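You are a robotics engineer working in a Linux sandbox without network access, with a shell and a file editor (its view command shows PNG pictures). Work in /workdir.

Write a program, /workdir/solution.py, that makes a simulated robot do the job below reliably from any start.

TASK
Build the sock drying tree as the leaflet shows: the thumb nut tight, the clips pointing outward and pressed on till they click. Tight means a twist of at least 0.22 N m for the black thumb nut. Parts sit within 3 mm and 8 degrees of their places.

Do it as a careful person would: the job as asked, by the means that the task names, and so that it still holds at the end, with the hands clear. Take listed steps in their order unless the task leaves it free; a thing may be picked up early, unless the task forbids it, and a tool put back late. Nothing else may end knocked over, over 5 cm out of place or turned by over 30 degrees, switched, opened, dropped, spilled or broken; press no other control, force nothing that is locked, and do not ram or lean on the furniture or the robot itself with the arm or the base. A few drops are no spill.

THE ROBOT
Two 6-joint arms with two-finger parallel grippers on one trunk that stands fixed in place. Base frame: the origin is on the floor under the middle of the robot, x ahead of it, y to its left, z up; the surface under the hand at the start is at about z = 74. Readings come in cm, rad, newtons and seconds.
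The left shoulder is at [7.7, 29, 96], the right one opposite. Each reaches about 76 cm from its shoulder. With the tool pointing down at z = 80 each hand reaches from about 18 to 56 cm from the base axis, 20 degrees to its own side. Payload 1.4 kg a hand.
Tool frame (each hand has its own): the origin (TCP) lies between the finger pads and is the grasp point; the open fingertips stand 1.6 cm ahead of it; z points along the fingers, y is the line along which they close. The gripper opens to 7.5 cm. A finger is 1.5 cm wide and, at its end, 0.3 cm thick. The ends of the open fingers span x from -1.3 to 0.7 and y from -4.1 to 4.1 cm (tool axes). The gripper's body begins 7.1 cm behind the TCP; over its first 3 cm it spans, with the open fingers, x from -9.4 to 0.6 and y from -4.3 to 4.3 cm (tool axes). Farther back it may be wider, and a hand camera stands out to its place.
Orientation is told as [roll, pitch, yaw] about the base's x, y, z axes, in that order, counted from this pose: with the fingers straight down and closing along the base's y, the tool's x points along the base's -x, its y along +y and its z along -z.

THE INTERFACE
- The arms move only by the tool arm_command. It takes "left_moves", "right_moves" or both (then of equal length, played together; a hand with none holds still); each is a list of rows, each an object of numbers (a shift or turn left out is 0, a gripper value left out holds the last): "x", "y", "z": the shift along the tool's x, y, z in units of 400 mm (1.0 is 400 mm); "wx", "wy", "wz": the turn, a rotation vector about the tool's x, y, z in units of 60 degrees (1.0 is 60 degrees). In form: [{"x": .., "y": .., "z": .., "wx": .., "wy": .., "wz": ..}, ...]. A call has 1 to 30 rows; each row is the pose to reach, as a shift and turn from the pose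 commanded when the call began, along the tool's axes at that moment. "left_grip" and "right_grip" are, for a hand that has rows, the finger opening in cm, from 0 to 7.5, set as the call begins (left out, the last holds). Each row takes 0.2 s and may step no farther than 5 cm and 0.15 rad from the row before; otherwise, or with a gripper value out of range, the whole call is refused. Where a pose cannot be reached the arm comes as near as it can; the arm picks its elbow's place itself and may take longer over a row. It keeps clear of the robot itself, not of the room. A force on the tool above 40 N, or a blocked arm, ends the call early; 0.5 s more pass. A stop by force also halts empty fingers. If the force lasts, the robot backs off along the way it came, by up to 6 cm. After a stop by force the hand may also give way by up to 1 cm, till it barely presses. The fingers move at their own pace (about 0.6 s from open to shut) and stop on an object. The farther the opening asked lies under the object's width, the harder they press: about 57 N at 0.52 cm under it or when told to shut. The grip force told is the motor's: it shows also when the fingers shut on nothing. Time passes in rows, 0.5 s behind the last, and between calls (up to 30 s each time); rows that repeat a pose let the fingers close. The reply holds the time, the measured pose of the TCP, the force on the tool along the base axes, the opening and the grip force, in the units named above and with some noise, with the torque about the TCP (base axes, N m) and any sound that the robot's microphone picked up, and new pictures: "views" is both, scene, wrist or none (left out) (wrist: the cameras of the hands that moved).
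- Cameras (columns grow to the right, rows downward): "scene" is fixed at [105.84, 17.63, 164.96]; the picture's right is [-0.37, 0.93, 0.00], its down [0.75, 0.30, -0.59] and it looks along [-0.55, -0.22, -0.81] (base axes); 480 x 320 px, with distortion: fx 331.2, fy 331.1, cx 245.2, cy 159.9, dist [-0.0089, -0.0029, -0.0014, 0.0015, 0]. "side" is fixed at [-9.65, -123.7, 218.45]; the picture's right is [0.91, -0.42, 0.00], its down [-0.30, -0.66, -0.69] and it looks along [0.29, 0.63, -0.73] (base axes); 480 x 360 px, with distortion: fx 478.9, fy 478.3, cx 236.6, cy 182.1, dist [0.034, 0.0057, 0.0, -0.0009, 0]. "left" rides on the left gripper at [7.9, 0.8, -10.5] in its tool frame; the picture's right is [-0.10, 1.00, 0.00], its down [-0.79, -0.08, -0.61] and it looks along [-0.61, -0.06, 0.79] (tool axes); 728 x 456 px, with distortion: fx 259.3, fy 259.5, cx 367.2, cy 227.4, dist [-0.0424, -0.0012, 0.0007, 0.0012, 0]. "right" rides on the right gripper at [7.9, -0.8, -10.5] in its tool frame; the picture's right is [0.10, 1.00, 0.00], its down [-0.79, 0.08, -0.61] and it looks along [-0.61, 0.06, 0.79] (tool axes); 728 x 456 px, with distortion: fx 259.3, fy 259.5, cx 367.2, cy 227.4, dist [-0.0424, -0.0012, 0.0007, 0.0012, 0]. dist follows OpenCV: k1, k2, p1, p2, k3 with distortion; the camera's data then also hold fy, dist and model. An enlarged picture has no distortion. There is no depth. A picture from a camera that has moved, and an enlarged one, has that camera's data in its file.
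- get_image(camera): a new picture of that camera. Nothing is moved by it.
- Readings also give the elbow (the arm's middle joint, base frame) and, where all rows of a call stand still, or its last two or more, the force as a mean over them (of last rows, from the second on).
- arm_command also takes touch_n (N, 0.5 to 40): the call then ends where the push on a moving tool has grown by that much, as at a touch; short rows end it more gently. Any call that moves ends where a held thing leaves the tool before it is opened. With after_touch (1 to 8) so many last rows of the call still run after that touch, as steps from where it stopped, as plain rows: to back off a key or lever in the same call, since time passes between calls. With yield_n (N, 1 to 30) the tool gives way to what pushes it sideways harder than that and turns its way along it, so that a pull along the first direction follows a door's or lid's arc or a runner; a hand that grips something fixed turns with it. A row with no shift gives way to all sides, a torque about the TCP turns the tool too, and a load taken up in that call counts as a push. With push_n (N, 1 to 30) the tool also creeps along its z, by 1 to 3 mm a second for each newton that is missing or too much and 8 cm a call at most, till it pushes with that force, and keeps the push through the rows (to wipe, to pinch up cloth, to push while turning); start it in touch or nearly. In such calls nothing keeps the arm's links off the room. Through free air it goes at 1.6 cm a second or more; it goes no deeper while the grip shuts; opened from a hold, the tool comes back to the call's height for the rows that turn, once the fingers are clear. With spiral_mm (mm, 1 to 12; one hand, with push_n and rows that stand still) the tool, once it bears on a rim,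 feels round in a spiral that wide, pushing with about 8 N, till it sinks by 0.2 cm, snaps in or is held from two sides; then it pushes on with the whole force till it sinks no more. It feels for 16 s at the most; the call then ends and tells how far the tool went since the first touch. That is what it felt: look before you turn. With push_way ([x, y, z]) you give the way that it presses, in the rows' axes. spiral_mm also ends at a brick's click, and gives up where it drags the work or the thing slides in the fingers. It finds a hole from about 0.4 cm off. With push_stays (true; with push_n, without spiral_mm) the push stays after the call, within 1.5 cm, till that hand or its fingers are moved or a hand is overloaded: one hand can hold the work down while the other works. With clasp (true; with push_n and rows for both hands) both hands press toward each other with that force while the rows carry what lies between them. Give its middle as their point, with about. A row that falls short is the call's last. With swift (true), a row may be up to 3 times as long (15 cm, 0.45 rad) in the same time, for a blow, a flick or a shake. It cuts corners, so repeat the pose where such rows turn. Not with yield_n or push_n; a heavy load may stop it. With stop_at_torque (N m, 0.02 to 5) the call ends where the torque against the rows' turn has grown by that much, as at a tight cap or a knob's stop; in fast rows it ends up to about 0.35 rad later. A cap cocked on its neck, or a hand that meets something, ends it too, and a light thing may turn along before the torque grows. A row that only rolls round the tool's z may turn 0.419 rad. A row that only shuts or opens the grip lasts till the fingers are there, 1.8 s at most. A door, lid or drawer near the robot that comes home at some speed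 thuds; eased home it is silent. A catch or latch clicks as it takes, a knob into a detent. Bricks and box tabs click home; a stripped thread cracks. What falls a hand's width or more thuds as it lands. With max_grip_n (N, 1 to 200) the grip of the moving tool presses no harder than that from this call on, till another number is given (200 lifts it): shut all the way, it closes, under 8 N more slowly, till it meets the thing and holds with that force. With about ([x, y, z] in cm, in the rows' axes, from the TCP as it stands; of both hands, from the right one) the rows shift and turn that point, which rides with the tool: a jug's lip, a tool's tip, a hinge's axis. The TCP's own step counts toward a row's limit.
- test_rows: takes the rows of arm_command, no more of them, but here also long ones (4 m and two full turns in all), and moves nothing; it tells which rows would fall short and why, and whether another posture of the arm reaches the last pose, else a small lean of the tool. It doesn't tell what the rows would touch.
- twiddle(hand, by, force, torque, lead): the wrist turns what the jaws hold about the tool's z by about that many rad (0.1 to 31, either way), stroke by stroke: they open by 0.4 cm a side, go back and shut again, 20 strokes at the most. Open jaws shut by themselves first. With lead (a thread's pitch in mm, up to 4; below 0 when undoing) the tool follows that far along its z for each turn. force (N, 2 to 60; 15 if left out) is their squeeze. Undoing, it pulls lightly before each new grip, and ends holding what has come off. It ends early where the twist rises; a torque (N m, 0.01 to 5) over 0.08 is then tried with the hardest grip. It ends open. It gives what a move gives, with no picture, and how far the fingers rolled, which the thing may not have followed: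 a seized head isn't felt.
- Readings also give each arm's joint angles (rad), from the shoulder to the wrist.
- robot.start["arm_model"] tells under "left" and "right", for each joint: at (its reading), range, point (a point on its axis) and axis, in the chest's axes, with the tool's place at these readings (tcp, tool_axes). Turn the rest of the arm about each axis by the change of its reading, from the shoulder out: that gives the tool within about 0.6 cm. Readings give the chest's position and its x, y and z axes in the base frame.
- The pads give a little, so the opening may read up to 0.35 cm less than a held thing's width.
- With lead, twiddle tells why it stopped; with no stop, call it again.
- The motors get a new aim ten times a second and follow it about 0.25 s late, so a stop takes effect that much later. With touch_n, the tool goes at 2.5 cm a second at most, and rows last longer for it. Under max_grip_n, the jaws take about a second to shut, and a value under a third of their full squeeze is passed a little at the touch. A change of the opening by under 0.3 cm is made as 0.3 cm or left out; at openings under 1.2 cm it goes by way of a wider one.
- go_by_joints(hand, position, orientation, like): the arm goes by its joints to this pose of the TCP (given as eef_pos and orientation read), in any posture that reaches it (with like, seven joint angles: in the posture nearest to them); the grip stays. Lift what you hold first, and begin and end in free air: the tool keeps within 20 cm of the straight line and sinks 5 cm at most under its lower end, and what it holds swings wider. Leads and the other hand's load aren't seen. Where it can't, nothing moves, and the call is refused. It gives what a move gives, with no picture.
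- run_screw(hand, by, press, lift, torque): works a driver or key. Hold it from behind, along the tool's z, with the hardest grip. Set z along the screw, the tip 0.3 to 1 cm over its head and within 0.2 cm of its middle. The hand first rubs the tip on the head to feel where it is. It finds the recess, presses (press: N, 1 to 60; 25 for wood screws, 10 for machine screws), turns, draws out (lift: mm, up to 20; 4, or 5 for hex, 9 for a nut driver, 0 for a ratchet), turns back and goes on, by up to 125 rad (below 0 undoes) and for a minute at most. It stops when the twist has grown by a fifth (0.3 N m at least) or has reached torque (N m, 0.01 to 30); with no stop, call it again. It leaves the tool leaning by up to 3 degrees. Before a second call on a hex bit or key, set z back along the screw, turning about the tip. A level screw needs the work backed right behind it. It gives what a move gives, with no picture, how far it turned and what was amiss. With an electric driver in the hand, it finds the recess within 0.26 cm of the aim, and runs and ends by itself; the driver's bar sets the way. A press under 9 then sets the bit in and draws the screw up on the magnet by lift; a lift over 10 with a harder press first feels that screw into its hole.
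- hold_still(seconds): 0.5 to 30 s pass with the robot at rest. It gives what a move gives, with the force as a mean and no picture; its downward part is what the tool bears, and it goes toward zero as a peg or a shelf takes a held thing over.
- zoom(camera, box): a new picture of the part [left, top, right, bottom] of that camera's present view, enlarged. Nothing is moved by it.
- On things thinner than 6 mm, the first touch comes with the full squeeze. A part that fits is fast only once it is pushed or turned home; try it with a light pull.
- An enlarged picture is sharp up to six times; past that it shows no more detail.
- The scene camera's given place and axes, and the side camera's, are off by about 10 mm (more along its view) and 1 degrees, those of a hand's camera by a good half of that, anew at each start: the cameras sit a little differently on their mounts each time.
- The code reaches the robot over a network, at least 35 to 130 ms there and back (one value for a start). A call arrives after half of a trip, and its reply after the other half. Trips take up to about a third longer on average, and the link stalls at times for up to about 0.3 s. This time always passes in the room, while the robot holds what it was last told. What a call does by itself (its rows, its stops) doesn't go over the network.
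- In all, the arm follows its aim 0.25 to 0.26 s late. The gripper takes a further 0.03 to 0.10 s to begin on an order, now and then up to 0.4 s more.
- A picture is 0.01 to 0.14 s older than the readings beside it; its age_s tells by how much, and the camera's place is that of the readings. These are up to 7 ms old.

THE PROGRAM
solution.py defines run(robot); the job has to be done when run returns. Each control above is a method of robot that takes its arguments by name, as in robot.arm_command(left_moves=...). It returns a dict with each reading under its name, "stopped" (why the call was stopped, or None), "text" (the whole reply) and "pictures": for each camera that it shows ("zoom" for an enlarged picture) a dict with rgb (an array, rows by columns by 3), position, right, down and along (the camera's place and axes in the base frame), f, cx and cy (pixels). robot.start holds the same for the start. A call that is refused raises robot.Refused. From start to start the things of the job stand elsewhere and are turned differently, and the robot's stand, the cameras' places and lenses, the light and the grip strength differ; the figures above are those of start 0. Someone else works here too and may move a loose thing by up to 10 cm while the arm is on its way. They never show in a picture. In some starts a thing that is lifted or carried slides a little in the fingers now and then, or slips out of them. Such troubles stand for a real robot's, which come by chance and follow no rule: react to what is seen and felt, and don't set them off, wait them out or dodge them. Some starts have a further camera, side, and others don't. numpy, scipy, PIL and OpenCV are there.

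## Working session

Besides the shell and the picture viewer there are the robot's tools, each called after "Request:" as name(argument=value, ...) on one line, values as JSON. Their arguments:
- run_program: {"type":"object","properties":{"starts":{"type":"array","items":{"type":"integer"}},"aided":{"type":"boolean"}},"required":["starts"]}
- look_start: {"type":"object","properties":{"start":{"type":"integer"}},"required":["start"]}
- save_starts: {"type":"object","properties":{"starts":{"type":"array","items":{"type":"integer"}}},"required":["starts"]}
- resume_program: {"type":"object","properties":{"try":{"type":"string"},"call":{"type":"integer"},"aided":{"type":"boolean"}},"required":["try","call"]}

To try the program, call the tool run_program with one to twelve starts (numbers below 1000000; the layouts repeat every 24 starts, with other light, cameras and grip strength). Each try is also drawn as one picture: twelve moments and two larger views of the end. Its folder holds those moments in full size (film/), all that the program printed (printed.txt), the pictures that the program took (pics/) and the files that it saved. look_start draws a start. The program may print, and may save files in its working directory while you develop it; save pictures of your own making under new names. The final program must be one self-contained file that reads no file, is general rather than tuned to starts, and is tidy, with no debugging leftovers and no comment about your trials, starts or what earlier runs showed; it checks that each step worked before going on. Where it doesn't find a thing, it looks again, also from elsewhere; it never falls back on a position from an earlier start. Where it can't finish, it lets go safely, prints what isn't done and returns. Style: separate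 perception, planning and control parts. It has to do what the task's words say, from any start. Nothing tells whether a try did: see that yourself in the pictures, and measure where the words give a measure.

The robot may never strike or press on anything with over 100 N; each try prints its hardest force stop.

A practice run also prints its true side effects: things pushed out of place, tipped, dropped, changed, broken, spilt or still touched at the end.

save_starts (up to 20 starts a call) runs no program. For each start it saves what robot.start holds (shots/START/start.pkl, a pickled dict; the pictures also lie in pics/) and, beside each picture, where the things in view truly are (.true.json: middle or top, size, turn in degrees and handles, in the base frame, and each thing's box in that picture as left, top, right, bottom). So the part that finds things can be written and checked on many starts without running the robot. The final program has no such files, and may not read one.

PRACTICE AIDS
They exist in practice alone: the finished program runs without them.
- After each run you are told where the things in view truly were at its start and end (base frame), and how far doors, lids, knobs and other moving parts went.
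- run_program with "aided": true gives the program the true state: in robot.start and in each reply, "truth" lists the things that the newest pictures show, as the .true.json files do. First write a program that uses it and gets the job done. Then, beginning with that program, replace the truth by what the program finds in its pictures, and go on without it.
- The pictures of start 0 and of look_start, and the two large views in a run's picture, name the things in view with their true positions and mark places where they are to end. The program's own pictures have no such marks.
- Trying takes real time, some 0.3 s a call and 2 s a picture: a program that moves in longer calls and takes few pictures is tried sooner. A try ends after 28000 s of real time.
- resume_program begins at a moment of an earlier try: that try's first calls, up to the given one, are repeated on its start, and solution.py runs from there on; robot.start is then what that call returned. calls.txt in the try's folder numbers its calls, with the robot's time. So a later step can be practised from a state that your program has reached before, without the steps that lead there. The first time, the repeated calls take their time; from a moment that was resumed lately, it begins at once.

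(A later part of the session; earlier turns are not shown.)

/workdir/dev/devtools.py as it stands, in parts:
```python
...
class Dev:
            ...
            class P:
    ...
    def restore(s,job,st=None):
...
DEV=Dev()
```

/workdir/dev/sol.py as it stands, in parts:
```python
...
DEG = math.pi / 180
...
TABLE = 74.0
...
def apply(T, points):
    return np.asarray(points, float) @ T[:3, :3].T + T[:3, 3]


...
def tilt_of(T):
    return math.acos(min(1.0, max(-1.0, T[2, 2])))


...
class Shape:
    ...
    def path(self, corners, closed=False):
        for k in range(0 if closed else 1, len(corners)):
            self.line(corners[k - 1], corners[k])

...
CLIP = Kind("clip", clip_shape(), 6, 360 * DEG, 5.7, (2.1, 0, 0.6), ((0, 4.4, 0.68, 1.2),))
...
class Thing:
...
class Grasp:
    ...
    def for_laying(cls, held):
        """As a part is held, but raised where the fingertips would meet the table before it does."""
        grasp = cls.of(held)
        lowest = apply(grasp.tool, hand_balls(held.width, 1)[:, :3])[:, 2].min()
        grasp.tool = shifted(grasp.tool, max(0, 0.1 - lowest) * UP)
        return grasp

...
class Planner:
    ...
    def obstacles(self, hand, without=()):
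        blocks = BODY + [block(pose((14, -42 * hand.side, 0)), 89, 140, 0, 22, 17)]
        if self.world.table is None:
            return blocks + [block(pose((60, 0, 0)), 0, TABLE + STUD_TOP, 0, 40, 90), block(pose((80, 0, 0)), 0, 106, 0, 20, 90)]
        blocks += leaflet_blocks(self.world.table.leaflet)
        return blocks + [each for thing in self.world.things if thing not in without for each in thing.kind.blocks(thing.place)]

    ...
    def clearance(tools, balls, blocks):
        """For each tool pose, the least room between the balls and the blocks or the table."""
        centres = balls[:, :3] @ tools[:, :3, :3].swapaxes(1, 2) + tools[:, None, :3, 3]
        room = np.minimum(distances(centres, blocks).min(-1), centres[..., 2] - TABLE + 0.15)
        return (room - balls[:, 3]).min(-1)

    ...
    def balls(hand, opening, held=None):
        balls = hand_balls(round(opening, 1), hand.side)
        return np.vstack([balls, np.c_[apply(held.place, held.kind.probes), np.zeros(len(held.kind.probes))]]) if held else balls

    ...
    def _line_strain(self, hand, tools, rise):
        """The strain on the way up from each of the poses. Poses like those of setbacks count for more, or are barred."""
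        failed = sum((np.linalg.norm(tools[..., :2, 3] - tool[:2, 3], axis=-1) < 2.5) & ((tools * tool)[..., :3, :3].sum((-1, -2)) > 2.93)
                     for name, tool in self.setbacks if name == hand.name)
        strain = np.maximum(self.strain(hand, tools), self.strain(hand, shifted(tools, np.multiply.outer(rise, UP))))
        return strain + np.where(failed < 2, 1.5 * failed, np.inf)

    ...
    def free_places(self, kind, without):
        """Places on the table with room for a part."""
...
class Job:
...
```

```bash
cd /workdir && cat src/e_vision.py
```

```text
# ======================================================================================
# Perception: pictures, colours, and the fit of a shape's edges to a picture
# ======================================================================================

TABLE_TINT = np.array([0.6, 0.48, 0.375], np.float32)
COLOURS = {     # hue, saturation and brightness, once the table has been given its tint
    "table": ((12, 38), (0.22, 0.58), (0.2, 9)),
    "yellow": ((36, 65), (0.55, 1), (0.15, 9)),
    "green": ((100, 190), (0.13, 1), (0.1, 9)),
    "blue": ((200, 260), (0.3, 1), (0.08, 9)),
    "orange": ((0, 28), (0.57, 1), (0.2, 9)),
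    "white": ((0, 360), (0, 0.2), (0.42, 9)),
    "grey": ((0, 360), (0, 0.25), (0.08, 0.55)),
    "dark": ((0, 360), (0, 1), (0, 0.24)),
}


def camera_pose(picture):
    axes = np.c_[picture["right"], picture["down"], picture["along"]]
    return pose(picture["position"], Rotation.from_matrix(axes).as_rotvec())


class Lens:
    """A camera's place and the way that it maps points to pixels."""

    def __init__(self, picture, place):
        self.place, self.eye = place, place[:3, 3]
        self.size = np.array(picture["rgb"].shape[1::-1])
        self.focal = np.array([picture["f"], picture.get("fy", picture["f"])], float)
        self.centre = np.array([picture["cx"], picture["cy"]], float)
        self.bend = np.array(picture.get("dist", np.zeros(5)), float)

    def local(self, points):
        return (np.asarray(points) - self.eye) @ self.place[:3, :3]

    def pixels(self, points):
        local = self.local(points)
        flat = np.clip(local[..., :2] / np.maximum(local[..., 2:], 0.3), -1.9, 1.9)
        x, y, r2 = flat[..., 0], flat[..., 1], (flat ** 2).sum(-1)
        k1, k2, p1, p2, _ = self.bend
        scale = 1 + k1 * np.minimum(r2, 3.2) + k2 * np.minimum(r2, 3.2) ** 2
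        bent = [x * scale + 2 * p1 * x * y + p2 * (r2 + 2 * x * x), y * scale + p1 * (r2 + 2 * y * y) + 2 * p2 * x * y]
        return np.stack(bent, -1) * self.focal + self.centre

    def shows(self, pixels, border=4):
        return ((pixels > border) & (pixels < self.size - 1 - border)).all(-1)

    def on_level(self, pixels, z):
        """Where the rays through these pixels meet a level plane."""
        flat = cv2.undistortPoints(((pixels - self.centre) / self.focal).reshape(-1, 1, 2), np.eye(3), self.bend)[:, 0]
        rays = np.c_[flat, np.ones(len(flat))] @ self.place[:3, :3].T
        return self.eye + rays * ((z - self.eye[2]) / np.minimum(rays[:, 2:], -1e-3))

    def silhouette(self, shape, place):
        image = np.zeros(self.size[::-1], np.uint8)
        for corners in shape.corners:
            cv2.fillConvexPoly(image, cv2.convexHull(self.pixels(apply(place, corners)).round().astype(np.int32)), 1)
        return image

    def unhidden(self, points, blockers):
        """Which points are not behind one of the blockers, each a shape with its place."""
        seen = np.ones(len(points), bool)
        rays = points - self.eye
        lengths = np.linalg.norm(rays, axis=1)
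        for shape, place in blockers:
            middle, radius = apply(place, shape.bounds[0]) - self.eye, shape.bounds[1] + 0.2
            share = np.clip(rays @ middle / lengths ** 2, 0, 1)
            near = seen & (np.linalg.norm(share[:, None] * rays - middle, axis=1) < radius)
            if near.any():
                back = inverse(place)
                seen[near] = ~shape.hides(apply(back, self.eye), apply(back, points[near]), 0.05)
        return seen


class View(Lens):
    def __init__(self, picture, place, gain):
        super().__init__(picture, place)
        self.gain, self.raw = gain, picture["rgb"]  # dev
        self.rgb = picture["rgb"].astype(np.float32) / 255 * gain
        self.hsv = cv2.cvtColor(cv2.GaussianBlur(self.rgb, (0, 0), 0.8), cv2.COLOR_RGB2HSV)
        table = self.mask("table")
        if table.mean() > 0.05:
            exposure = np.clip(TABLE_TINT[0] / np.percentile(self.hsv[..., 2][table], 65), 0.5, 1.5)
            self.rgb *= exposure
            self.hsv[..., 2] *= exposure

    def mask(self, colour):
        low, high = np.array(COLOURS[colour], np.float32).T
        found = cv2.inRange(self.hsv, low, high + 1e-3) > 0
        if colour == "dark":
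            found |= self.mask("grey") & (self.hsv[..., 2] < 0.4)
        return found


def colour_gain(pictures):
    """Factors for red, green and blue that give the table, in the upper part of the pictures, its tint."""
    pixels = np.vstack([picture["rgb"][:190:4, 120:-120:4].reshape(-1, 3) for picture in pictures]).astype(np.float32) / 255
    hue, saturation, value = cv2.cvtColor(pixels[None], cv2.COLOR_RGB2HSV)[0].T
    brown = (hue > 5) & (hue < 42) & (saturation > 0.15) & (saturation < 0.62) & (value > 0.15)
    return TABLE_TINT / np.median(pixels[brown] if brown.any() else pixels, 0)


def looked_up(image, pixels):
    columns, rows = np.clip(pixels.round().astype(int), 0, np.array(image.shape[1::-1]) - 1).T
    return image[rows, columns]


@dataclass
class Edges:
    """The visible edge points of a shape at a place."""
    points: np.ndarray      # in the shape's frame
    pixels: np.ndarray
    normals: np.ndarray     # across the edge in the picture; on the outline they point outward
    outline: np.ndarray


def visible_edges(view, shape, place, blockers):
    eye = apply(inverse(place), view.eye)
    points, tangents = shape.edges(eye)
    world = apply(place, points)
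    pixels = view.pixels(world)
    along = view.pixels(apply(place, points + 0.01 * tangents)) - pixels
    lengths = np.linalg.norm(along, axis=1)
    keep = view.shows(pixels) & (lengths > 0.003 * view.focal[0] / np.maximum(view.local(world)[:, 2], 1))
    keep &= ~shape.hides(eye, points, -0.012)
    keep[keep] = view.unhidden(world[keep], blockers)
    points, pixels, normals = points[keep], pixels[keep], along[keep, ::-1] * (-1, 1) / lengths[keep, None]
    body = view.silhouette(shape, place).astype(int)
    side = looked_up(body, pixels - 4 * normals) - looked_up(body, pixels + 4 * normals)
    return Edges(points, pixels, normals * np.where(side < 0, -1, 1)[:, None], (side != 0) & (points[:, 2] < shape.coloured_up_to))


def edge_offsets(image, pixels, normals, reach):
    """Along each normal, the offset and strength of the best edge within reach. In a mask it must fall outward."""
    steps = np.arange(-reach - 3, reach + 3.1, 0.5)
    profiles = 0
    for aside in (-1.5, 0, 1.5):
        grid = (pixels + aside * normals[:, ::-1] * (1, -1))[:, None] + steps[:, None] * normals[:, None]
        profiles += cv2.remap(image, grid.astype(np.float32), None, cv2.INTER_LINEAR, borderMode=cv2.BORDER_REPLICATE) / 3
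    if image.ndim == 2:
        strength = -gaussian_filter1d(profiles, 3, axis=1, order=1) * 12
    else:
        strength = np.linalg.norm(gaussian_filter1d(profiles, 1.6, axis=1, order=1), axis=2) * 45
    peak = (strength >= np.roll(strength, 1, 1)) & (strength > np.roll(strength, -1, 1)) & (np.abs(steps) <= reach)
    score = peak * strength * np.exp(-0.85 * (steps / reach) ** 2)
    rows, best = np.arange(len(pixels)), score.argmax(1).clip(1, len(steps) - 2)
    before, at, after = (strength[rows, best + k] for k in (-1, 0, 1))
    offsets = steps[best] + 0.25 * (before - after) / np.minimum(before - 2 * at + after, -1e-6)
    found = (score[rows, best] > 0) & (at > 0.25)
    return np.where(found, offsets, 0), np.where(found, np.minimum(at, 1), 0)


@dataclass
class Fit:
    place: np.ndarray
    information: np.ndarray     # what the picture alone tells about a shift and turn from that place
    pull: np.ndarray            # and the way in which it pulls
    seen: float = 0.0           # length of the visible edges
    outline: float = 0.0        # share of the outline that lies on an edge of the picture
    detail: float = 0.0         # the same for all edges
    colour: float = 0.0         # share of the outline with the right colour inside

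    @property
    def good(self):
        return self.seen > 2.5 and self.outline > 0.55 and self.colour > (0.2 if self.detail > 0.85 else 0.6)

    @property
    def exact(self):
        return self.good and min(self.outline, self.detail) > 0.8

    @property
    def merit(self):
        return self.outline + self.detail + self.colour


class Fitter:
    """Finds the place of a shape in a view, from a guess with its covariance."""

    MODEL_ERROR, PIXEL_ERROR, INDEPENDENT_POINTS = 0.015, 0.4, 20
    COARSE = ((True, 24), (True, 12), (True, 6))        # stages: by the colour's mask or not, reach in pixels
    FINE = ((False, 4), (False, 3), (False, 2.5))

    def __init__(self, view, shape, blockers):
        self.view, self.shape, self.blockers = view, shape, blockers
        self.mask = cv2.morphologyEx(view.mask(shape.colour).astype(np.float32), cv2.MORPH_CLOSE, np.ones((5, 5)))

    def fit(self, guess, spread, starts=()):
        """The best fit, begun at the guess or else at each of the starts."""
        spread = spread + np.diag([1e-6] * 3 + [1e-9] * 3)
        fits = [self._refine(self._slide(start, spread), start, spread, self.COARSE + self.FINE) for start in (starts or [guess])]
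        fits.append(self._refine(guess, guess, spread, ((False, 8),) + self.FINE))
        return max(fits, key=lambda fit: fit.merit)

    def _scale(self, place):
        """Pixels a cm."""
        return self.view.focal[0] / max(3.0, self.view.local(apply(place, self.shape.bounds[0]))[2])

    def _slide(self, place, spread):
        """Shifts the shape across the picture to where it best covers its colour."""
        view, scale = self.view, self._scale(place)
        across = view.place[:3, :2]
        doubt = 3 * scale * math.sqrt(np.linalg.eigvalsh(across.T @ spread[:3, :3] @ across).max())
        if doubt < 10:
            return place
        window = int(min(doubt, 240) / 3)
        body, field = view.silhouette(self.shape, place)[::3, ::3], (2 * self.mask - 1)[::3, ::3]
        for shape, at in self.blockers:
            if shape.colour in ("dark", self.shape.colour):
                field = field * (1 - view.silhouette(shape, at)[::3, ::3])
        template = 2.0 * body.astype(np.float32) - cv2.dilate(body, np.ones((9, 9)))
        scores = cv2.matchTemplate(np.pad(field, window), template, cv2.TM_CCORR)
        offsets = np.stack(np.meshgrid(*[np.arange(-window, window + 1)] * 2), -1)
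        scores = scores - 0.05 * body.sum() * (offsets ** 2).sum(-1) / window ** 2
        return shifted(place, across @ offsets.reshape(-1, 2)[scores.argmax()] * 3 / scale)

    def _refine(self, place, guess, spread, stages):
        prior = np.linalg.inv(spread)
        fit = Fit(place, np.zeros((6, 6)), np.zeros(6))
        for coarse, reach in stages:
            edges = visible_edges(self.view, self.shape, fit.place, self.blockers)
            use = edges.outline if coarse else np.ones(len(edges.points), bool)
            if use.sum() < 8:
                continue
            offsets, weights = edge_offsets(self.mask if coarse else self.view.rgb, edges.pixels[use], edges.normals[use], reach)
            found = edges.pixels[use] + offsets[:, None] * edges.normals[use]
            for _ in range(3):
                fit = self._step(fit.place, edges.points[use], found, edges.normals[use], weights, reach, guess, prior)
        return self._rate(fit)

    def _step(self, place, points, found, normals, weights, reach, guess, prior):
        view, scale = self.view, self._scale(place)
        world = apply(place, points)
        local = view.local(world)
        misses = ((found - view.pixels(world)) * normals).sum(1)
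        slopes = np.c_[normals, -(normals * local[:, :2]).sum(1) / local[:, 2]] * view.focal[0] / local[:, 2:]
        slopes = slopes @ view.place[:3, :3].T
        rows = np.c_[slopes, np.cross(world - place[:3, 3], slopes)]
        weights = weights / (1 + (misses / max(0.7, reach / 4)) ** 2)
        weights *= min(1, self.INDEPENDENT_POINTS / (weights.sum() + 1e-9))
        weights /= self.PIXEL_ERROR ** 2 + (self.MODEL_ERROR * scale) ** 2
        information, pull = rows.T @ (weights[:, None] * rows), rows.T @ (weights * misses)
        step = np.linalg.solve(information + prior, pull - prior @ between(guess, place))
        return Fit(nudged(place, step), information, pull - information @ step)

    def _rate(self, fit):
        edges = visible_edges(self.view, self.shape, fit.place, self.blockers)
        if edges.outline.sum() >= 8:
            tolerance = max(1.3, self.shape.roughness * self._scale(fit.place))
            offsets, weights = edge_offsets(self.view.rgb, edges.pixels, edges.normals, tolerance + 1)
            on_edge = (weights > 0) & (np.abs(offsets) < tolerance)
            fit.seen = len(on_edge) * self.shape.spacing
            fit.outline, fit.detail = on_edge[edges.outline].mean(), on_edge.mean()
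            fit.colour = looked_up(self.mask, edges.pixels - 5 * edges.normals)[edges.outline].mean()
        return fit


def candidates(view, hand_mask, wanted):
    """Kinds and rough places of the patches of a part's colour and size on the table; of wanted kinds, also cut ones."""
    table, found = view.mask("table"), []
    barred = cv2.dilate(hand_mask, np.ones((11, 11))) > 0
    barred[:2] = barred[-2:] = barred[:, :2] = barred[:, -2:] = True
    for kind in KINDS:
        mask = (view.mask(kind.shape.colour) & (hand_mask == 0)).astype(np.uint8)
        mask = cv2.morphologyEx(mask, cv2.MORPH_CLOSE, np.ones((3, 3)))
        if kind in (STAND, DRIP, NUT):
            mask = cv2.morphologyEx(mask, cv2.MORPH_OPEN, np.ones((5, 5)))
        count, labels, stats, _ = cv2.connectedComponentsWithStats(mask)
        for label in np.nonzero(stats[1:, 4] >= 20)[0] + 1:
            patch = labels == label
            around = (cv2.dilate(patch.astype(np.uint8), np.ones((11, 11))) > 0) & ~cv2.dilate(mask, np.ones((5, 5))).astype(bool)
            on_table = (table | barred)[around].sum() > 0.5 * around.sum() and table[around].sum() > 0.25 * around.sum()
            if not on_table or barred[patch].any() and kind not in wanted:
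                continue
            spots = view.on_level(np.argwhere(patch)[:, ::-1].astype(float), TABLE + kind.middle[2])
            centre, (a, b), angle = cv2.minAreaRect(spots[:, :2].astype(np.float32))
            if 0.6 * kind.length < max(a, b) < 1.35 * kind.length + 2.5 and (kind.period > 3 or min(a, b) > 0.55 * kind.length):
                place = upright((*centre, TABLE), (angle + 90 * (b > a)) * DEG if kind.period > 3 else 0.0)
                found.append((kind, place @ pose((-kind.middle[0], 0, 0))))
    return found


def hex_scores(view, stand, yaws, blockers):
    """How well the corners of the stand's hexagon, at each of the yaws, lie on edges of the picture."""
    axis = apply(stand, np.linspace(POST_TOP + 0.5, HEX_TOP - 0.4, 30)[:, None] * UP)
    axis = axis[view.shows(view.pixels(axis)) & view.unhidden(axis, blockers)]
    if len(axis) < 12:
        return np.zeros(len(yaws))
    towards = math.atan2(*(view.eye - axis[0])[1::-1])
    away, aside = apart(view.eye, axis[0]), np.arange(-0.9, 0.9, 0.005)
    grid = view.pixels(axis[:, None] + aside[:, None] * heading(towards + math.pi / 2)).astype(np.float32)
    profile = cv2.remap(view.rgb, grid, None, cv2.INTER_LINEAR, borderMode=cv2.BORDER_REPLICATE)
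    strength = np.linalg.norm(np.median(gaussian_filter1d(profile, 3, axis=1, order=1), axis=0), axis=1) ** 0.5
    strength = strength / strength.mean() - 1
    shifts, scores, radius = np.arange(-0.1, 0.1, 0.005), [], 1 / math.sqrt(3)
    for yaw in yaws:
        corners = wrap(yaw + np.arange(30, 360, 60) * DEG - towards)
        corners = corners[np.abs(corners) < 120 * DEG - math.asin(0.5 / away)]
        across = radius * np.sin(corners) * away / (away - radius * np.cos(corners))
        scores.append(np.interp(shifts[:, None] + across, aside, strength).sum(1).max())
    return np.array(scores)


class TableMap:
    """Where the table's top ends, and where the leaflet stands on it, from views of it."""

    CELL, ORIGIN, SIZE = 0.5, np.array([10.0, -80.0]), (180, 320)

    def __init__(self, views):
        cells = np.stack(np.meshgrid(*map(np.arange, self.SIZE), indexing="ij"), -1)
        points = np.concatenate([self.ORIGIN + cells * self.CELL, np.full((*self.SIZE, 1), TABLE)], -1).reshape(-1, 3)
        layers = []
        for view, hand_mask in views:
            pixels = view.pixels(points)
            unseen = ~view.shows(pixels) | (looked_up(hand_mask, pixels) > 0)
            layers.append(np.ma.array(looked_up(view.hsv[..., 1:], pixels), mask=np.c_[unseen, unseen]))
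        saturation, brightness = np.ma.median(np.ma.array(layers), 0).filled(0).T.reshape(2, *self.SIZE)
        _, self.edges = max((self._find_edges(saturation, yaw * DEG) for yaw in range(-12, 13)), key=lambda each: each[0])
        _, self.leaflet = max((self._find_leaflet(brightness - saturation, yaw * DEG) for yaw in range(-40, 41)), key=lambda each: each[0])

    def _turned(self, image, yaw, ahead, aside):
        """The map on a grid with this heading."""
        points = ahead[:, None, None] * heading(yaw)[:2] + aside[:, None] * heading(yaw + math.pi / 2)[:2]
        return looked_up(image.T, (points.reshape(-1, 2) - self.ORIGIN) / self.CELL).reshape(points.shape[:2])

    def _find_edges(self, saturation, yaw):
        """How well the wood's colour falls off along lines of this heading; and the near, right and left edge."""
        ahead, aside, axes = np.arange(10, 62, self.CELL), np.arange(-74, 74, self.CELL), upright((0, 0, 0), yaw)[:2, :2].T
        image = self._turned(saturation, yaw, ahead, aside)
        rise = np.median(gaussian_filter1d(image, 2, axis=0, order=1)[:, np.abs(aside + 10) < 45], 1)[ahead < 36]
        rise_left = np.median(gaussian_filter1d(image, 2, axis=1, order=1)[ahead > 32], 0)
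        near = ahead[np.nonzero(rise >= 0.7 * rise.max())[0].max(initial=0)]
        right = aside[(aside < -40) & (rise_left > 0.006)].max(initial=aside[0])
        left = aside[(aside > 30) & (rise_left < -0.006)].min(initial=aside[-1])
        return rise.max(), np.array([(*axes[0], -near), (*axes[1], -right), (*-axes[1], left)])

    def _find_leaflet(self, whiteness, yaw):
        """The best step from wood to paper with this heading and the leaflet's width: its strength and its middle."""
        ahead, aside = np.arange(35, 90, self.CELL), np.arange(-80, 80, self.CELL)
        rise = gaussian_filter1d(self._turned(whiteness, yaw, ahead, aside), 2, axis=0, order=1)
        rise = uniform_filter1d(rise, round(LEAFLET_WIDTH / self.CELL), axis=1)
        row, column = np.unravel_index(rise.argmax(), rise.shape)
        return rise.max(), upright(TABLE * UP, yaw) @ pose((ahead[row], aside[column], 0))

    def from_edge(self, points):
        """How far these points lie within the table's top."""
        return (points[..., :2] @ self.edges[:, :2].T + self.edges[:, 2]).min(-1)
```

```bash
cd /workdir && cp -r src src_ctx7 && cat dev/devtools.py && cat dev/cfg.py && cat build.py && ls runs/028_start16/dbg | grep ck | tail -8 && ls runs/028_start22/dbg | grep ck | tail -12
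```

```text
import numpy as np, cv2, pickle, time, os, sys
np.set_printoptions(precision=2,suppress=True,linewidth=200)
class DevStop(Exception): pass
class Dev:
    Stop=DevStop
    def __init__(s): s.n=0; s.k=0; s.f=None; s.G=None; s.truth=None; s.t0=time.time(); s.clock=0; s.moves=[]
    def begin(s,robot):
        os.makedirs('dbg',exist_ok=True); s.f=open('dbg/log.txt','w',buffering=1); s.robot=robot; s.state=None
        cfg=dict(); exec(open('/workdir/dev/cfg.py').read(),cfg); s.cfg=cfg
        if robot.start.get('clock',1)>0.5 or 'left_eef_pos' not in robot.start:
            s.state=pickle.load(open(cfg['RESUME'],'rb')); s.n=s.state['n']; s.k=s.state['k']
            class P:
                start=s.state['start']
                def __getattr__(_,a): return getattr(robot,a)
            s.robot=P()
        return s.robot
    def checkpoint(s,job):
        w=job.world; T=w.things
        st=dict(n=s.n,k=s.k,start=s.robot.start,errors=w.errors,mounts=w.mounts,cov=w.covariance,table=w.table and w.table.__dict__,
            things=[dict(t.__dict__,kind=t.kind.name,seat=t.seat and (T.index(t.seat.anchor),t.seat.offset,t.seat.gates)) for t in T],
            hands=[dict({k:v for k,v in h.__dict__.items() if k not in('robot','world','held')},held=h.held and dict(h.held.__dict__,kind=h.held.kind.name)) for h in job.hands],gains=job.eyes.gains,site=job.planner.site,
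            setbacks=job.planner.setbacks,job={k:v for k,v in job.__dict__.items() if isinstance(v,(bool,int,float,np.ndarray))},active=job.active and job.active.name)
        pickle.dump(st,open(f'dbg/ck{s.n:04d}.pkl','wb')); s.log('checkpoint',s.n,'sim %.0f real %.0f'%(s.clock,time.time()-s.t0))
        stop=s.cfg.get('STOP')
        if stop and sum(t.mounted for t in T)>=stop: s.world(job); job.MOST_TROUBLES=-1; raise DevStop
    def restore(s,job,st=None):
        st=st or s.state; G=s.G
        if getattr(s,'cfg',{}).get('EXTRA'): exec(open(s.cfg['EXTRA']).read(),dict(G,job=job))
        if not st: return
        w=job.world; K={k.name:k for k in G['KINDS']}
        w.errors,w.mounts,w.covariance=st['errors'],st['mounts'],st['cov']
        if st['table']: w.table=G['TableMap'].__new__(G['TableMap']); w.table.__dict__.update(st['table']); w.table.__dict__.setdefault('edges',np.array([[1,0,-26.],[0,1,68],[0,-1,48]]))
        for d in st['things']:
            t=G['Thing'](None,None,None); t.__dict__.update(d); t.kind=K[d['kind']]; w.things.append(t)
        for t in w.things:
            if t.seat: t.seat=G['Seat'](w.things[t.seat[0]],*t.seat[1:])
        for h,d in zip(job.hands,st['hands']):
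            h.__dict__.update(d)
            if h.held: h.held=G['Held'](**dict(h.held,kind=K[h.held['kind']]))
            if h.name==st['active']: job.active=h
        job.eyes.gains=st['gains']; job.planner.site=st['site']; job.planner.setbacks=st.get('setbacks',[]); job.__dict__.update(st['job'])
    def trouble(s,job,t):
        import traceback
        s.log('TROUBLE',t,[f.name for f in traceback.extract_tb(t.__traceback__)]); s.troubles=getattr(s,'troubles',0)+1
        if s.troubles>s.cfg.get('TROUBLES',99): s.world(job); raise DevStop
    def guard(s):
        import contextlib; return contextlib.suppress(DevStop)
    def call(s): s.n+=1
    def note(s,*a):
        if s.f: print(f'{s.n:4d}',*[round(float(x),3) if isinstance(x,(float,np.floating)) else x for x in a],file=s.f)
    def log(s,*a): s.note('##',*a)
    def reply(s,hand,r):
        s.clock=r.get('clock',0)
        extra=[l for l in r['text'].split('\n') if not l.startswith(('left_','right_','chest','clock')) and 'joints allow' not in l and l.strip()]
        if extra or r['stopped']: s.log('reply',r['stopped'],extra)
    def follow(s,h,goal,shake):
        s.note('move' if shake is None else 'ease',h.name[0],h.tool[:3,3],'miss',np.round((h.q-goal)*1000,1),'F',h.force,'T',h.torque,'w',h.width)
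    def raw(s,view): return cv2.imencode('.jpg',np.ascontiguousarray(view.raw),[1,96,cv2.IMWRITE_JPEG_SAMPLING_FACTOR,cv2.IMWRITE_JPEG_SAMPLING_FACTOR_444])[1]
    def fit(s,name,view,shape,guess,spread,blockers,starts,fit):
        if not view or not fit: s.note('fit',name,'no view'); return
        G=s.G; d=G['between'](guess,fit.place); s.k+=1
        s.note('fit',s.k,name,'OK' if fit.good else 'BAD','seen %.1f out %.2f det %.2f col %.2f'%(fit.seen,fit.outline,fit.detail,fit.colour),'at',fit.place[:3,3],'yaw %.1f tilt %.1f'%(G['yaw_of'](fit.place)*57.3,G['tilt_of'](fit.place)*57.3),'d',d[:3]*10,d[3:]*57.3)
        if not s.f: return
        pickle.dump(dict(n=s.n,name=name,lens=(view.place,view.focal,view.centre,view.bend),gain=view.gain,raw=s.raw(view),shape=s.key(shape),guess=guess,spread=spread,blockers=[(s.key(a),b) for a,b in blockers],starts=starts,place=fit.place),open(f'dbg/f{s.k:03d}.pkl','wb'))
    def key(s,shape):
        for k in s.G['KINDS']:
            if k.shape is shape: return k.name
        return float(2*np.abs(shape.corners[0][:,1]).min())
    def draw(s,view,shape,place,blockers,text):
        im=np.ascontiguousarray((np.clip(view.rgb,0,1)*255).astype(np.uint8)[:,:,::-1]); e=s.G['visible_edges'](view,shape,place,blockers)
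        for u,o in zip(e.pixels,e.outline): cv2.circle(im,tuple(np.round(u*8).astype(int).tolist()),7,(255,0,255) if o else (255,255,0),-1,cv2.LINE_AA,3)
        cv2.putText(im,text,(4,445),0,.7,(0,255,255),2); return im
    def glance(s,view,covered,found):
        s.k+=1; s.note('glance',s.k,[k.name for k,_,_ in found])
        if not s.f: return
        im=np.ascontiguousarray((np.clip(view.rgb,0,1)*255).astype(np.uint8)[:,:,::-1]); cv2.drawContours(im,cv2.findContours(covered,0,1)[0],-1,(0,255,255),1)
        for k,u,y in found: cv2.putText(im,k.name[:4],tuple(u.astype(int).tolist()),0,.45,(255,0,255),1)
        cv2.putText(im,str(s.k),(4,445),0,.7,(0,255,255),2); cv2.imwrite(f'dbg/f{s.k:03d}.jpg',im)
        pickle.dump(dict(n=s.n,name='glance',lens=(view.place,view.focal,view.centre,view.bend),gain=view.gain,raw=s.raw(view),covered=np.packbits(covered)),open(f'dbg/f{s.k:03d}.pkl','wb'))
    def hexagon(s,view,stand,yaws,scores,blockers):
        s.k+=1; s.note('hex',s.k,'best %.0f'%(yaws[scores.argmax()]*57.3),np.round(scores[::3],1))
        if view and s.f:
            im=np.ascontiguousarray((np.clip(view.rgb,0,1)*255).astype(np.uint8)[:,:,::-1]); cv2.imwrite(f'dbg/f{s.k:03d}.jpg',im)
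            pickle.dump(dict(n=s.n,name='hex',lens=(view.place,view.focal,view.centre,view.bend),gain=view.gain,raw=s.raw(view),place=stand.place,blockers=[(s.key(a),b) for a,b in blockers]),open(f'dbg/f{s.k:03d}.pkl','wb'))
    def world(s,job):
        G=s.G; w=job.world
        for t in sorted(w.things,key=lambda t:t.kind.name):
            c={'arm':4.3,'clip':2.2}.get(t.kind.name,0); s.log('thing',t.kind.name,G['apply'](t.place,(c,0,0)),'yaw %.1f tilt %.1f'%(G['yaw_of'](t.place)*57.3,G['tilt_of'](t.place)*57.3),t.sightings,'mounted'*t.mounted)
        for h in job.hands: s.log('cal',h.name,w.errors[h.name][:12]*57.3,'mount',G['between'](h.given_mount,w.mounts[h.name])*[1,1,1,57,57,57],'bias',h.bias*1000)
        if w.table:
            L=w.table.leaflet; s.log('leaflet',None if L is None else (L[:3,3],round(G['yaw_of'](L)*57.3)))
            inl=w.table.from_edge(np.stack(np.meshgrid(*map(np.arange,w.table.SIZE),indexing='ij'),-1)*.5+w.table.ORIGIN); s.log('edges',w.table.edges.ravel()); im=cv2.cvtColor(np.clip((inl*20+80)*(inl>0),0,255).astype(np.uint8),8); P=lambda p:tuple(((p[:2]-w.table.ORIGIN)/w.table.CELL)[::-1].astype(int).tolist())
            for t in w.things:
                for p in G['apply'](t.place,t.kind.probes): cv2.circle(im,P(p),1,(0,0,255),-1)
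            if L is not None: cv2.line(im,P(G['apply'](L,(0,21,0))),P(G['apply'](L,(0,-21,0))),(0,255,0),1)
            cv2.imwrite('dbg/map.png',im)
        s.log('time real %.0f cpu %.0f sim %.0f'%(time.time()-s.t0,time.process_time(),s.clock)); pickle.dump(s.moves,open('dbg/moves.pkl','wb'))
DEV=Dev()
RESUME='/workdir/dev/resume.pkl'
STOP=None
TROUBLES=8
#!/usr/bin/env python3
import sys,glob,re
final='final' in sys.argv
text=''.join(open(f).read() for f in sorted(glob.glob('/workdir/src/*.py')))
if final:
    text=''.join(l for l in text.splitlines(True) if not l.rstrip().endswith('# dev'))
else:
    text=text.replace('import itertools\n','import itertools\nimport sys; sys.path.insert(0,"/workdir/dev")\nfrom devtools import DEV; DEV.G=globals()\n',1)
open('/workdir/solution.py','w').write(text)
if not final: open('/workdir/dev/sol.py','w').write(text)
compile(text,'solution.py','exec')
ck0891.pkl
ck0929.pkl
ck0945.pkl
ck0982.pkl
ck0993.pkl
ck0994.pkl
ck0995.pkl
ck0996.pkl
ck0382.pkl
ck0410.pkl
ck0428.pkl
ck0456.pkl
ck0457.pkl
ck0458.pkl
ck0459.pkl
ck0460.pkl
ck0461.pkl
ck0462.pkl
ck0463.pkl
ck0464.pkl
```

```bash
cd /workdir && grep -n '##' runs/028_start16/dbg/log.txt | tail -70 | cut -c1-200; cat dev/fake.py
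```

```text
1271: 884 ## press 16 [ 2.   0.8 13. ] [ 0.09 -0.01 -0.46] 
1272: 885 ## reply None ['heard: snap']
1274: 885 ## press 18 [ 3.2  1.2 16.6] [ 0.17 -0.04 -0.58] heard: snap
1280: 891 ## confirm clip True [ 0.51  0.2  -0.63] [ 0.95  0.96 -0.34]
1281: 891 ## checkpoint 891 sim 1613 real 2623
1282: 891 ## grasp clip right [ 58.01 -26.61  74.6 ] cost 2.524 pitch 15.0 skew 0.0
1293: 899 ## gripped 1.18 of 1.25
1296: 901 ## mount clip right [ 30.23 -12.13  87.31] -122.138 strain 0.032
1311: 912 ## offset [ 0.08 -0.14  1.42] [-0.26 -0.69  0.33] True
1315: 915 ## offset [ 0.05 -0.01  0.06] [ 0.12 -0.09  0.08] True
1319: 918 ## offset [-0.02 -0.    0.03] [-0.03 -0.26 -0.05] True
1321: 919 ## press 6 [1.9 0.5 6.1] [-0.06  0.03  0.  ] 
1323: 920 ## press 8 [-0.1  0.4  7.1] [-0.04 -0.12 -0.07] 
1325: 921 ## press 10 [-1.  -0.3  9.3] [-0.09 -0.06 -0.09] 
1327: 922 ## press 12 [-0.3 -0.9  9.3] [-0.09 -0.05 -0.12] 
1328: 923 ## reply None ['heard: snap']
1330: 923 ## press 14 [-0.5 -0.2 11. ] [-0.07 -0.11 -0.24] heard: snap
1336: 929 ## confirm clip True [ 0.26 -0.05 -1.16] [-0.43 -0.82 -0.07]
1337: 929 ## checkpoint 929 sim 1692 real 2764
1338: 929 ## grasp clip right [ 47.77 -23.05  74.63] cost 2.532 pitch 15.0 skew 0.0
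1345: 935 ## gripped 1.24 of 1.25
1348: 937 ## put down clip [ 42.  -33.   74.6] 180.0
1356: 945 ## checkpoint 945 sim 1722 real 2788
1357: 945 ## grasp clip right [ 42.22 -32.97  74.6 ] cost 1.95 pitch 5.0 skew 0.0
1366: 952 ## gripped 1.21 of 1.25
1369: 954 ## mount clip right [25.45 -2.8  87.24] 177.157 strain 0.175
1382: 964 ## offset [-0.11 -0.04  1.49] [-0.29 -0.43  0.2 ] True
1386: 967 ## offset [-0.07  0.03 -0.04] [ 0.2   0.35 -0.44] True
1390: 970 ## offset [-0.1   0.01 -0.08] [ 0.12  0.   -0.13] True
1392: 971 ## press 6 [0.8 0.9 4.4] [ 0.07 -0.03 -0.11] 
1394: 972 ## press 8 [0.2 0.1 5.6] [ 0.05 -0.03 -0.15] 
1396: 973 ## press 10 [1.3 1.6 8.5] [ 0.05 -0.04 -0.18] 
1398: 974 ## press 12 [0.  0.1 8.2] [ 0.08 -0.11 -0.22] 
1400: 975 ## press 14 [-0.4  0.2  9.4] [ 0.08 -0.12 -0.24] 
1401: 976 ## reply None ['heard: snap']
1403: 976 ## press 16 [ 0.2  0.4 10.8] [ 0.05 -0.05 -0.38] heard: snap
1409: 982 ## confirm clip True [-0.95 -0.06 -0.93] [-0.01 -0.91 -0.27]
1410: 982 ## checkpoint 982 sim 1788 real 2941
1411: 982 ## grasp clip right [ 67.3  -17.35  74.6 ] cost 10.852 pitch 40.0 skew 40.0
1424: 991 ## gripped 1.18 of 1.25
1428: 993 ## TROUBLE there is no room to lay the clip down ['build', 'advance', 'put_down']
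1429: 993 ## checkpoint 993 sim 1824 real 2964
1431: 994 ## TROUBLE there is no room to lay the clip down ['build', 'recover', 'put_down']
1432: 994 ## checkpoint 994 sim 1826 real 2966
1434: 995 ## TROUBLE there is no room to lay the clip down ['build', 'recover', 'put_down']
1435: 995 ## checkpoint 995 sim 1827 real 2967
1437: 996 ## TROUBLE there is no room to lay the clip down ['build', 'recover', 'put_down']
1438: 996 ## checkpoint 996 sim 1829 real 2969
1440: 997 ## TROUBLE there is no room to lay the clip down ['build', 'recover', 'put_down']
1441: 997 ## thing arm [38.5  -8.98 86.78] yaw -65.0 tilt 0.6 6 mounted
1442: 997 ## thing arm [42.03 -3.89 86.79] yaw -5.0 tilt 0.6 8 mounted
1443: 997 ## thing arm [33.08  2.17 86.9 ] yaw 117.0 tilt 0.6 8 mounted
1444: 997 ## thing arm [39.32  1.76 86.86] yaw 56.1 tilt 0.6 1 mounted
1445: 997 ## thing arm [29.67 -3.03 86.89] yaw 177.2 tilt 0.6 6 mounted
1446: 997 ## thing arm [32.44 -8.55 86.82] yaw -123.1 tilt 0.6 6 mounted
1447: 997 ## thing clamp collar [35.86 -3.39 88.24] yaw -34.3 tilt 0.6 6 mounted
1448: 997 ## thing clip [30.17  7.88 87.4 ] yaw 117.0 tilt 0.6 1 mounted
1449: 997 ## thing clip [ 41.22 -14.79  87.15] yaw -64.9 tilt 0.6 1 mounted
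1450: 997 ## thing clip [48.42 -4.47 87.18] yaw -5.3 tilt 0.6 1 mounted
1451: 997 ## thing clip [ 28.94 -13.92  87.24] yaw -123.2 tilt 0.6 1 mounted
1452: 997 ## thing clip [23.37 -2.71 87.31] yaw 176.9 tilt 1.4 1 mounted
1453: 997 ## thing drip collar [35.76 -3.39 76.24] yaw 28.5 tilt 0.2 1 mounted
1454: 997 ## thing hub [35.85 -3.37 86.24] yaw -64.3 tilt 0.6 45 mounted
1455: 997 ## thing stand [35.79 -3.37 74.24] yaw -0.4 tilt 0.3 19 mounted
1456: 997 ## thing thumb nut [35.88 -3.41 90.58] yaw -34.3 tilt 0.6 12 mounted
1457: 997 ## cal left [-1.48 -0.6  -0.06 -0.64  0.62  0.43  0.    0.05 -0.    0.46  0.7   0.  ] mount [ 0.31 -0.24  0.03 -0.02 -0.39  0.6 ] bias [ 1.27 -2.69  0.14 -1.82 -2.79  2.49]
1458: 997 ## cal right [-0.76 -0.7   0.37  1.95 -1.33  0.88  0.    0.03  0.08  0.65  0.79  0.  ] mount [-0.35  0.3   0.71  0.23  0.1  -0.15] bias [ -2.02 -13.22  19.32 -10.93   3.28  -2.84]
1459: 997 ## leaflet (array([73.5, -6. , 74. ]), 0)
1460: 997 ## edges [  1.    -0.02 -28.     0.02   1.    69.    -0.02  -1.    56.5 ]
1461: 997 ## time real 2970 cpu 57 sim 1830
#!/usr/bin/env python3
# ideal robot, for the planner only. usage: fake.py layout|checkpoint.pkl ...
import sys,json,pickle,glob,time,io; sys.path.insert(0,'/workdir/dev')
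from sol import *
import sol
NAMES={'drying tree stand':STAND,'drip collar':DRIP,'yellow hub':HUB,'green arm':ARM,'blue clamp collar':CLAMP,'orange sock clip':CLIP}
def layout(job,s,rng):
    T={}
    for f in glob.glob(f'/workdir/shots/{s}/pics/*.true.json'):
        for t in json.load(open(f))['things']: T[tuple(t['centre'])]=t
    w=job.world
    for c,t in T.items():
        k=NAMES[t['name']]; w.add(k,upright((*c[:2],TABLE),t['yaw']*DEG)@pose((-{ARM:4.3,CLIP:2.2}.get(k,0),0,0)),(0,0,0),(0,0,0))
    tm=TableMap.__new__(TableMap); tm.leaflet=None; top=np.zeros(tm.SIZE,np.uint8); top[10:-1,14:276]=1
    w.table=tm
    pts=np.vstack([apply(t.place,t.kind.probes) for t in w.things]); st=w.loose(STAND)[0].middle
    tm.edges=np.array([[1,0,-min(28,pts[:,0].min()-1.5)],[0,1,max(66,2-pts[:,1].min())],[0,-1,max(46,pts[:,1].max()+2)]])
    y=st[1]+rng.uniform(-8,8); yaw=rng.uniform(-25,25)*DEG
    for x in np.arange(60,85):
        tm.leaflet=upright((x,y,TABLE),yaw)
        if distances(pts,leaflet_blocks(tm.leaflet)).min()>3: break
    while True:
        p=np.array([rng.uniform(25,62),rng.uniform(-50,5),TABLE])
        if distances(p[None]+.5*UP,job.planner.obstacles(job.hands[0])).min()>5: break
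    w.add(NUT,upright(p),(0,0,0),(0,0,0))
def fake(arg,verbose):
    rng=np.random.default_rng(abs(hash(arg))%1000 if not arg.isdigit() else int(arg))
    class R:
        start=pickle.load(open(f'/workdir/shots/{int(arg)%24 if arg.isdigit() else 0}/start.pkl','rb')); Refused=KeyError
    job=Job(R); DEV.cfg={}; DEV.checkpoint=lambda j:None; DEV.world=lambda j:None; DEV.troubles=0; ev=[]
    DEV.note=lambda *a: (ev.append(a), print(*a) if verbose and a[1] not in('offset','gripped','confirm','turn','slide','press','nut') else 0) if a[0]=='##' else None
    if arg.isdigit(): layout(job,int(arg)%24,rng)
    else: DEV.restore(job,pickle.load(open(arg,'rb')))
    def follow(s,postures,opening=None,**k):
        P=np.array(postures)
        if ((P<JOINT_LOW-.02)|(P>JOINT_HIGH+.02)).any(): DEV.log('LIMIT',P[-1])
        s.q=postures[-1]; s.heard='snap'; s.torque=np.array([0,0,.6])
        if opening is not None: s.opening=s.width=opening
    def grip(s,o): s.opening=o; s.width=o or s.next_width
    Hand.follow=follow; Hand.grip=grip; Hand.reset_aim=lambda s:None
    for h in job.hands: h.q=h.readings_for(job.station(h,*job.PARKED))
    g=job.close_on
    def grasp(pick): pick.hand.next_width=pick.grasp.width; g(pick)
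    job.close_on=grasp
    t0=job.tighten
    def tighten():
        for h in job.hands: h.next_width=3.3
        t0()
    job.tighten=tighten
    for n in 'sight sight_held sight_fingers glance'.split(): setattr(job.eyes,n,lambda *a,**k:True)
    job.eyes.hex_scores=lambda *a,y=rng.integers(60): (np.arange(60)==y)*1.
    exec(open('/workdir/dev/fake_extra.py').read(),globals(),locals())
    job.MOST_TROUBLES=4; t=time.process_time(); out=io.StringIO()
    import contextlib
    try:
        with contextlib.redirect_stdout(sys.stdout if verbose else out): job.build()
    except Trouble as e: ev.append(('##','TROUBLE','fatal '+str(e)))
    print(arg,'mounted',sum(t.mounted for t in job.world.things),'picks',sum(e[1]=='grasp' for e in ev),'staged',[e[2][:4] for e in ev if e[1]=='put down'],'maxcost %.1f'%max([e[6] for e in ev if e[1]=='grasp']+[0]),'cpu %.0f'%(time.process_time()-t),sorted({str(e[1:]) for e in ev if e[1] in('TROUBLE','LIMIT')})[:3],flush=True)
if __name__=='__main__':
    for a in sys.argv[1:]:
        if a!='-v': fake(a,'-v' in sys.argv)
```

```bash
cd /workdir && sed -n 1411,1432p runs/028_start16/dbg/log.txt | cut -c1-220; cat > dev/off.py <<'E'
import sys,pickle; sys.path.insert(0,'/workdir/dev')
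from sol import *
def load(run,ck,layout):
    class R:
        start=pickle.load(open(f'/workdir/shots/{layout}/start.pkl','rb')); Refused=KeyError
    job=Job(R); DEV.cfg={}; DEV.restore(job,pickle.load(open(f'/workdir/runs/{run}/dbg/ck{ck:04d}.pkl','rb'))); return job
E
cat > /tmp/a.py <<'E'
import sys; sys.path.insert(0,'/workdir/dev')
from off import *
job=load('028_start16',993,16); P=job.planner
hand=job.active; print(hand.held.place, hand.held.expected)
g=Grasp.for_laying(hand.held); print(g.tool, 180-tilt_of(g.tool)/DEG)
ghost=Thing(CLIP,hand.load,None)
places,room=P.free_places(CLIP,[ghost]); print(len(places))
st=P._line_strain(hand,places@g.closed,g.rise); print(np.isfinite(st).sum())
for k in np.argsort(st)[:5]:
    tools=np.array([places[k]@g.closed]); b=P.balls(hand,g.opening)
    c=apply(tools[0],b[:,:3]); r=c[:,2]-TABLE+.15-b[:,3]; print(st[k],P.clearance(tools,b,P.obstacles(hand)),b[r.argmin()],r.min())
E
python3 /tmp/a.py
```

```text
 982 ## grasp clip right [ 67.3  -17.35  74.6 ] cost 10.852 pitch 40.0 skew 40.0
 983 move r [ 66.82 -16.86  80.32] miss [  4.3  -5.9 -19.5  16.   -2.6   3.7] F [-3.  -1.6  0.4] T [ 0.07  0.01 -0.01] w 4.59
 984 glance 359 []
 985 fit 360 clip OK seen 29.4 out 0.98 det 0.95 col 0.97 at [ 66.48 -15.55  74.08] yaw -61.3 tilt 0.3 d [ 1.86 -0.36  0.77] [ 0.09 -0.24 -0.01]
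 986 move r [ 66.77 -17.06  77.13] miss [ 0.4 -5.3 -5.5  7.   0.2 -1.7] F [-0.7  0.7  0.8] T [-0.02  0.01 -0.01] w 4.59
 987 ease r [ 66.77 -17.03  76.03] miss [ 0.5  1.5 -8.4  3.6  1.  -0.5] F [-0.9 -0.5  0.4] T [ 0.02 -0.01  0.03] w 4.59
 987 settle [-0.95 -0.63 -1.5 ] [-0.06  0.12 -0.07]
 988 ease r [ 66.58 -17.14  75.67] miss [ 0.6  4.2 -1.9  2.9 -3.3  1.7] F [-2.8 -0.6 -0.1] T [ 0.02  0.01 -0.01] w 4.59
 988 settle [1.09 0.53 2.13] [ 0.19 -0.26  0.15]
 989 ease r [ 66.78 -17.12  76.05] miss [  0.1   2.8 -11.6   6.9  -4.7   4.5] F [-2.1 -0.4  0. ] T [-0.01  0.01  0.02] w 4.59
 989 settle [-1.06  0.36 -1.74] [0.05 0.18 0.35]
 990 ease r [ 66.65 -17.13  75.93] miss [-0.5 -4.6  7.3 -4.   0.5 -0.6] F [ 2.  -0.3 -0.1] T [-0.03  0.03  0.01] w 4.59
 990 settle [ 0.33  0.43 -0.48] [ 0.    0.01 -0.  ]
 991 ## gripped 1.18 of 1.25
 992 move r [ 66.46 -17.22  78.54] miss [-0.3 15.3 -1.9  0.   1.5 -0.3] F [-1.1  0.1 -1. ] T [-0.01 -0.02  0.03] w 1.18
 993 fit 361 held clip BAD seen 13.1 out 0.47 det 0.43 col 0.25 at [ 65.1 -16.8  76.7] yaw -20.1 tilt 2.7 d [-0.5  -0.73  0.82] [0.55 2.   1.08]
 993 fit 362 held swung clip OK seen 8.4 out 0.88 det 0.70 col 0.82 at [ 65.56 -16.91  76.81] yaw -21.0 tilt 24.8 d [ 4.09 -1.84  1.91] [ 8.29 22.76  0.06]
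 993 ## TROUBLE there is no room to lay the clip down ['build', 'advance', 'put_down']
 993 ## checkpoint 993 sim 1824 real 2964
 994 move r [ 66.4  -17.2   79.26] miss [ 0.9  0.5 10.2 -9.2 -0.1 -1.1] F [-1.9 -0.2  0.1] T [-0.01 -0.02  0.01] w 1.18
 994 ## TROUBLE there is no room to lay the clip down ['build', 'recover', 'put_down']
 994 ## checkpoint 994 sim 1826 real 2966
[[-0.44  0.01 -0.9   1.83]
 [ 0.    1.    0.01 -0.03]
 [ 0.9   0.   -0.44  0.74]
 [ 0.    0.    0.    1.  ]] [[-0.44  0.01 -0.9   1.83]
 [ 0.    1.    0.01 -0.03]
 [ 0.9   0.   -0.44  0.74]
 [ 0.    0.    0.    1.  ]]
[[-0.44  0.    0.9   0.14]
 [ 0.01  1.    0.    0.01]
 [-0.9   0.01 -0.44  2.83]
 [ 0.    0.    0.    1.  ]] 64.21049145104175
5836
1788
4.924804591592363e-08 [-7.93] [  8.5  -0.8 -11.3   2.2] -1.9647819481353568
1.5265109174305231e-07 [-3.82] [  8.5  -0.8 -11.3   2.2] -1.9647819481353568
1.6203910130855346e-07 [-1.96] [  8.5  -0.8 -11.3   2.2] -1.9647819481353568
1.3431843002318176e-06 [-10.21] [  8.5  -0.8 -11.3   2.2] -1.9647819481353568
1.593522017222717e-06 [-6.52] [  8.5  -0.8 -11.3   2.2] -1.9647819481353568
```

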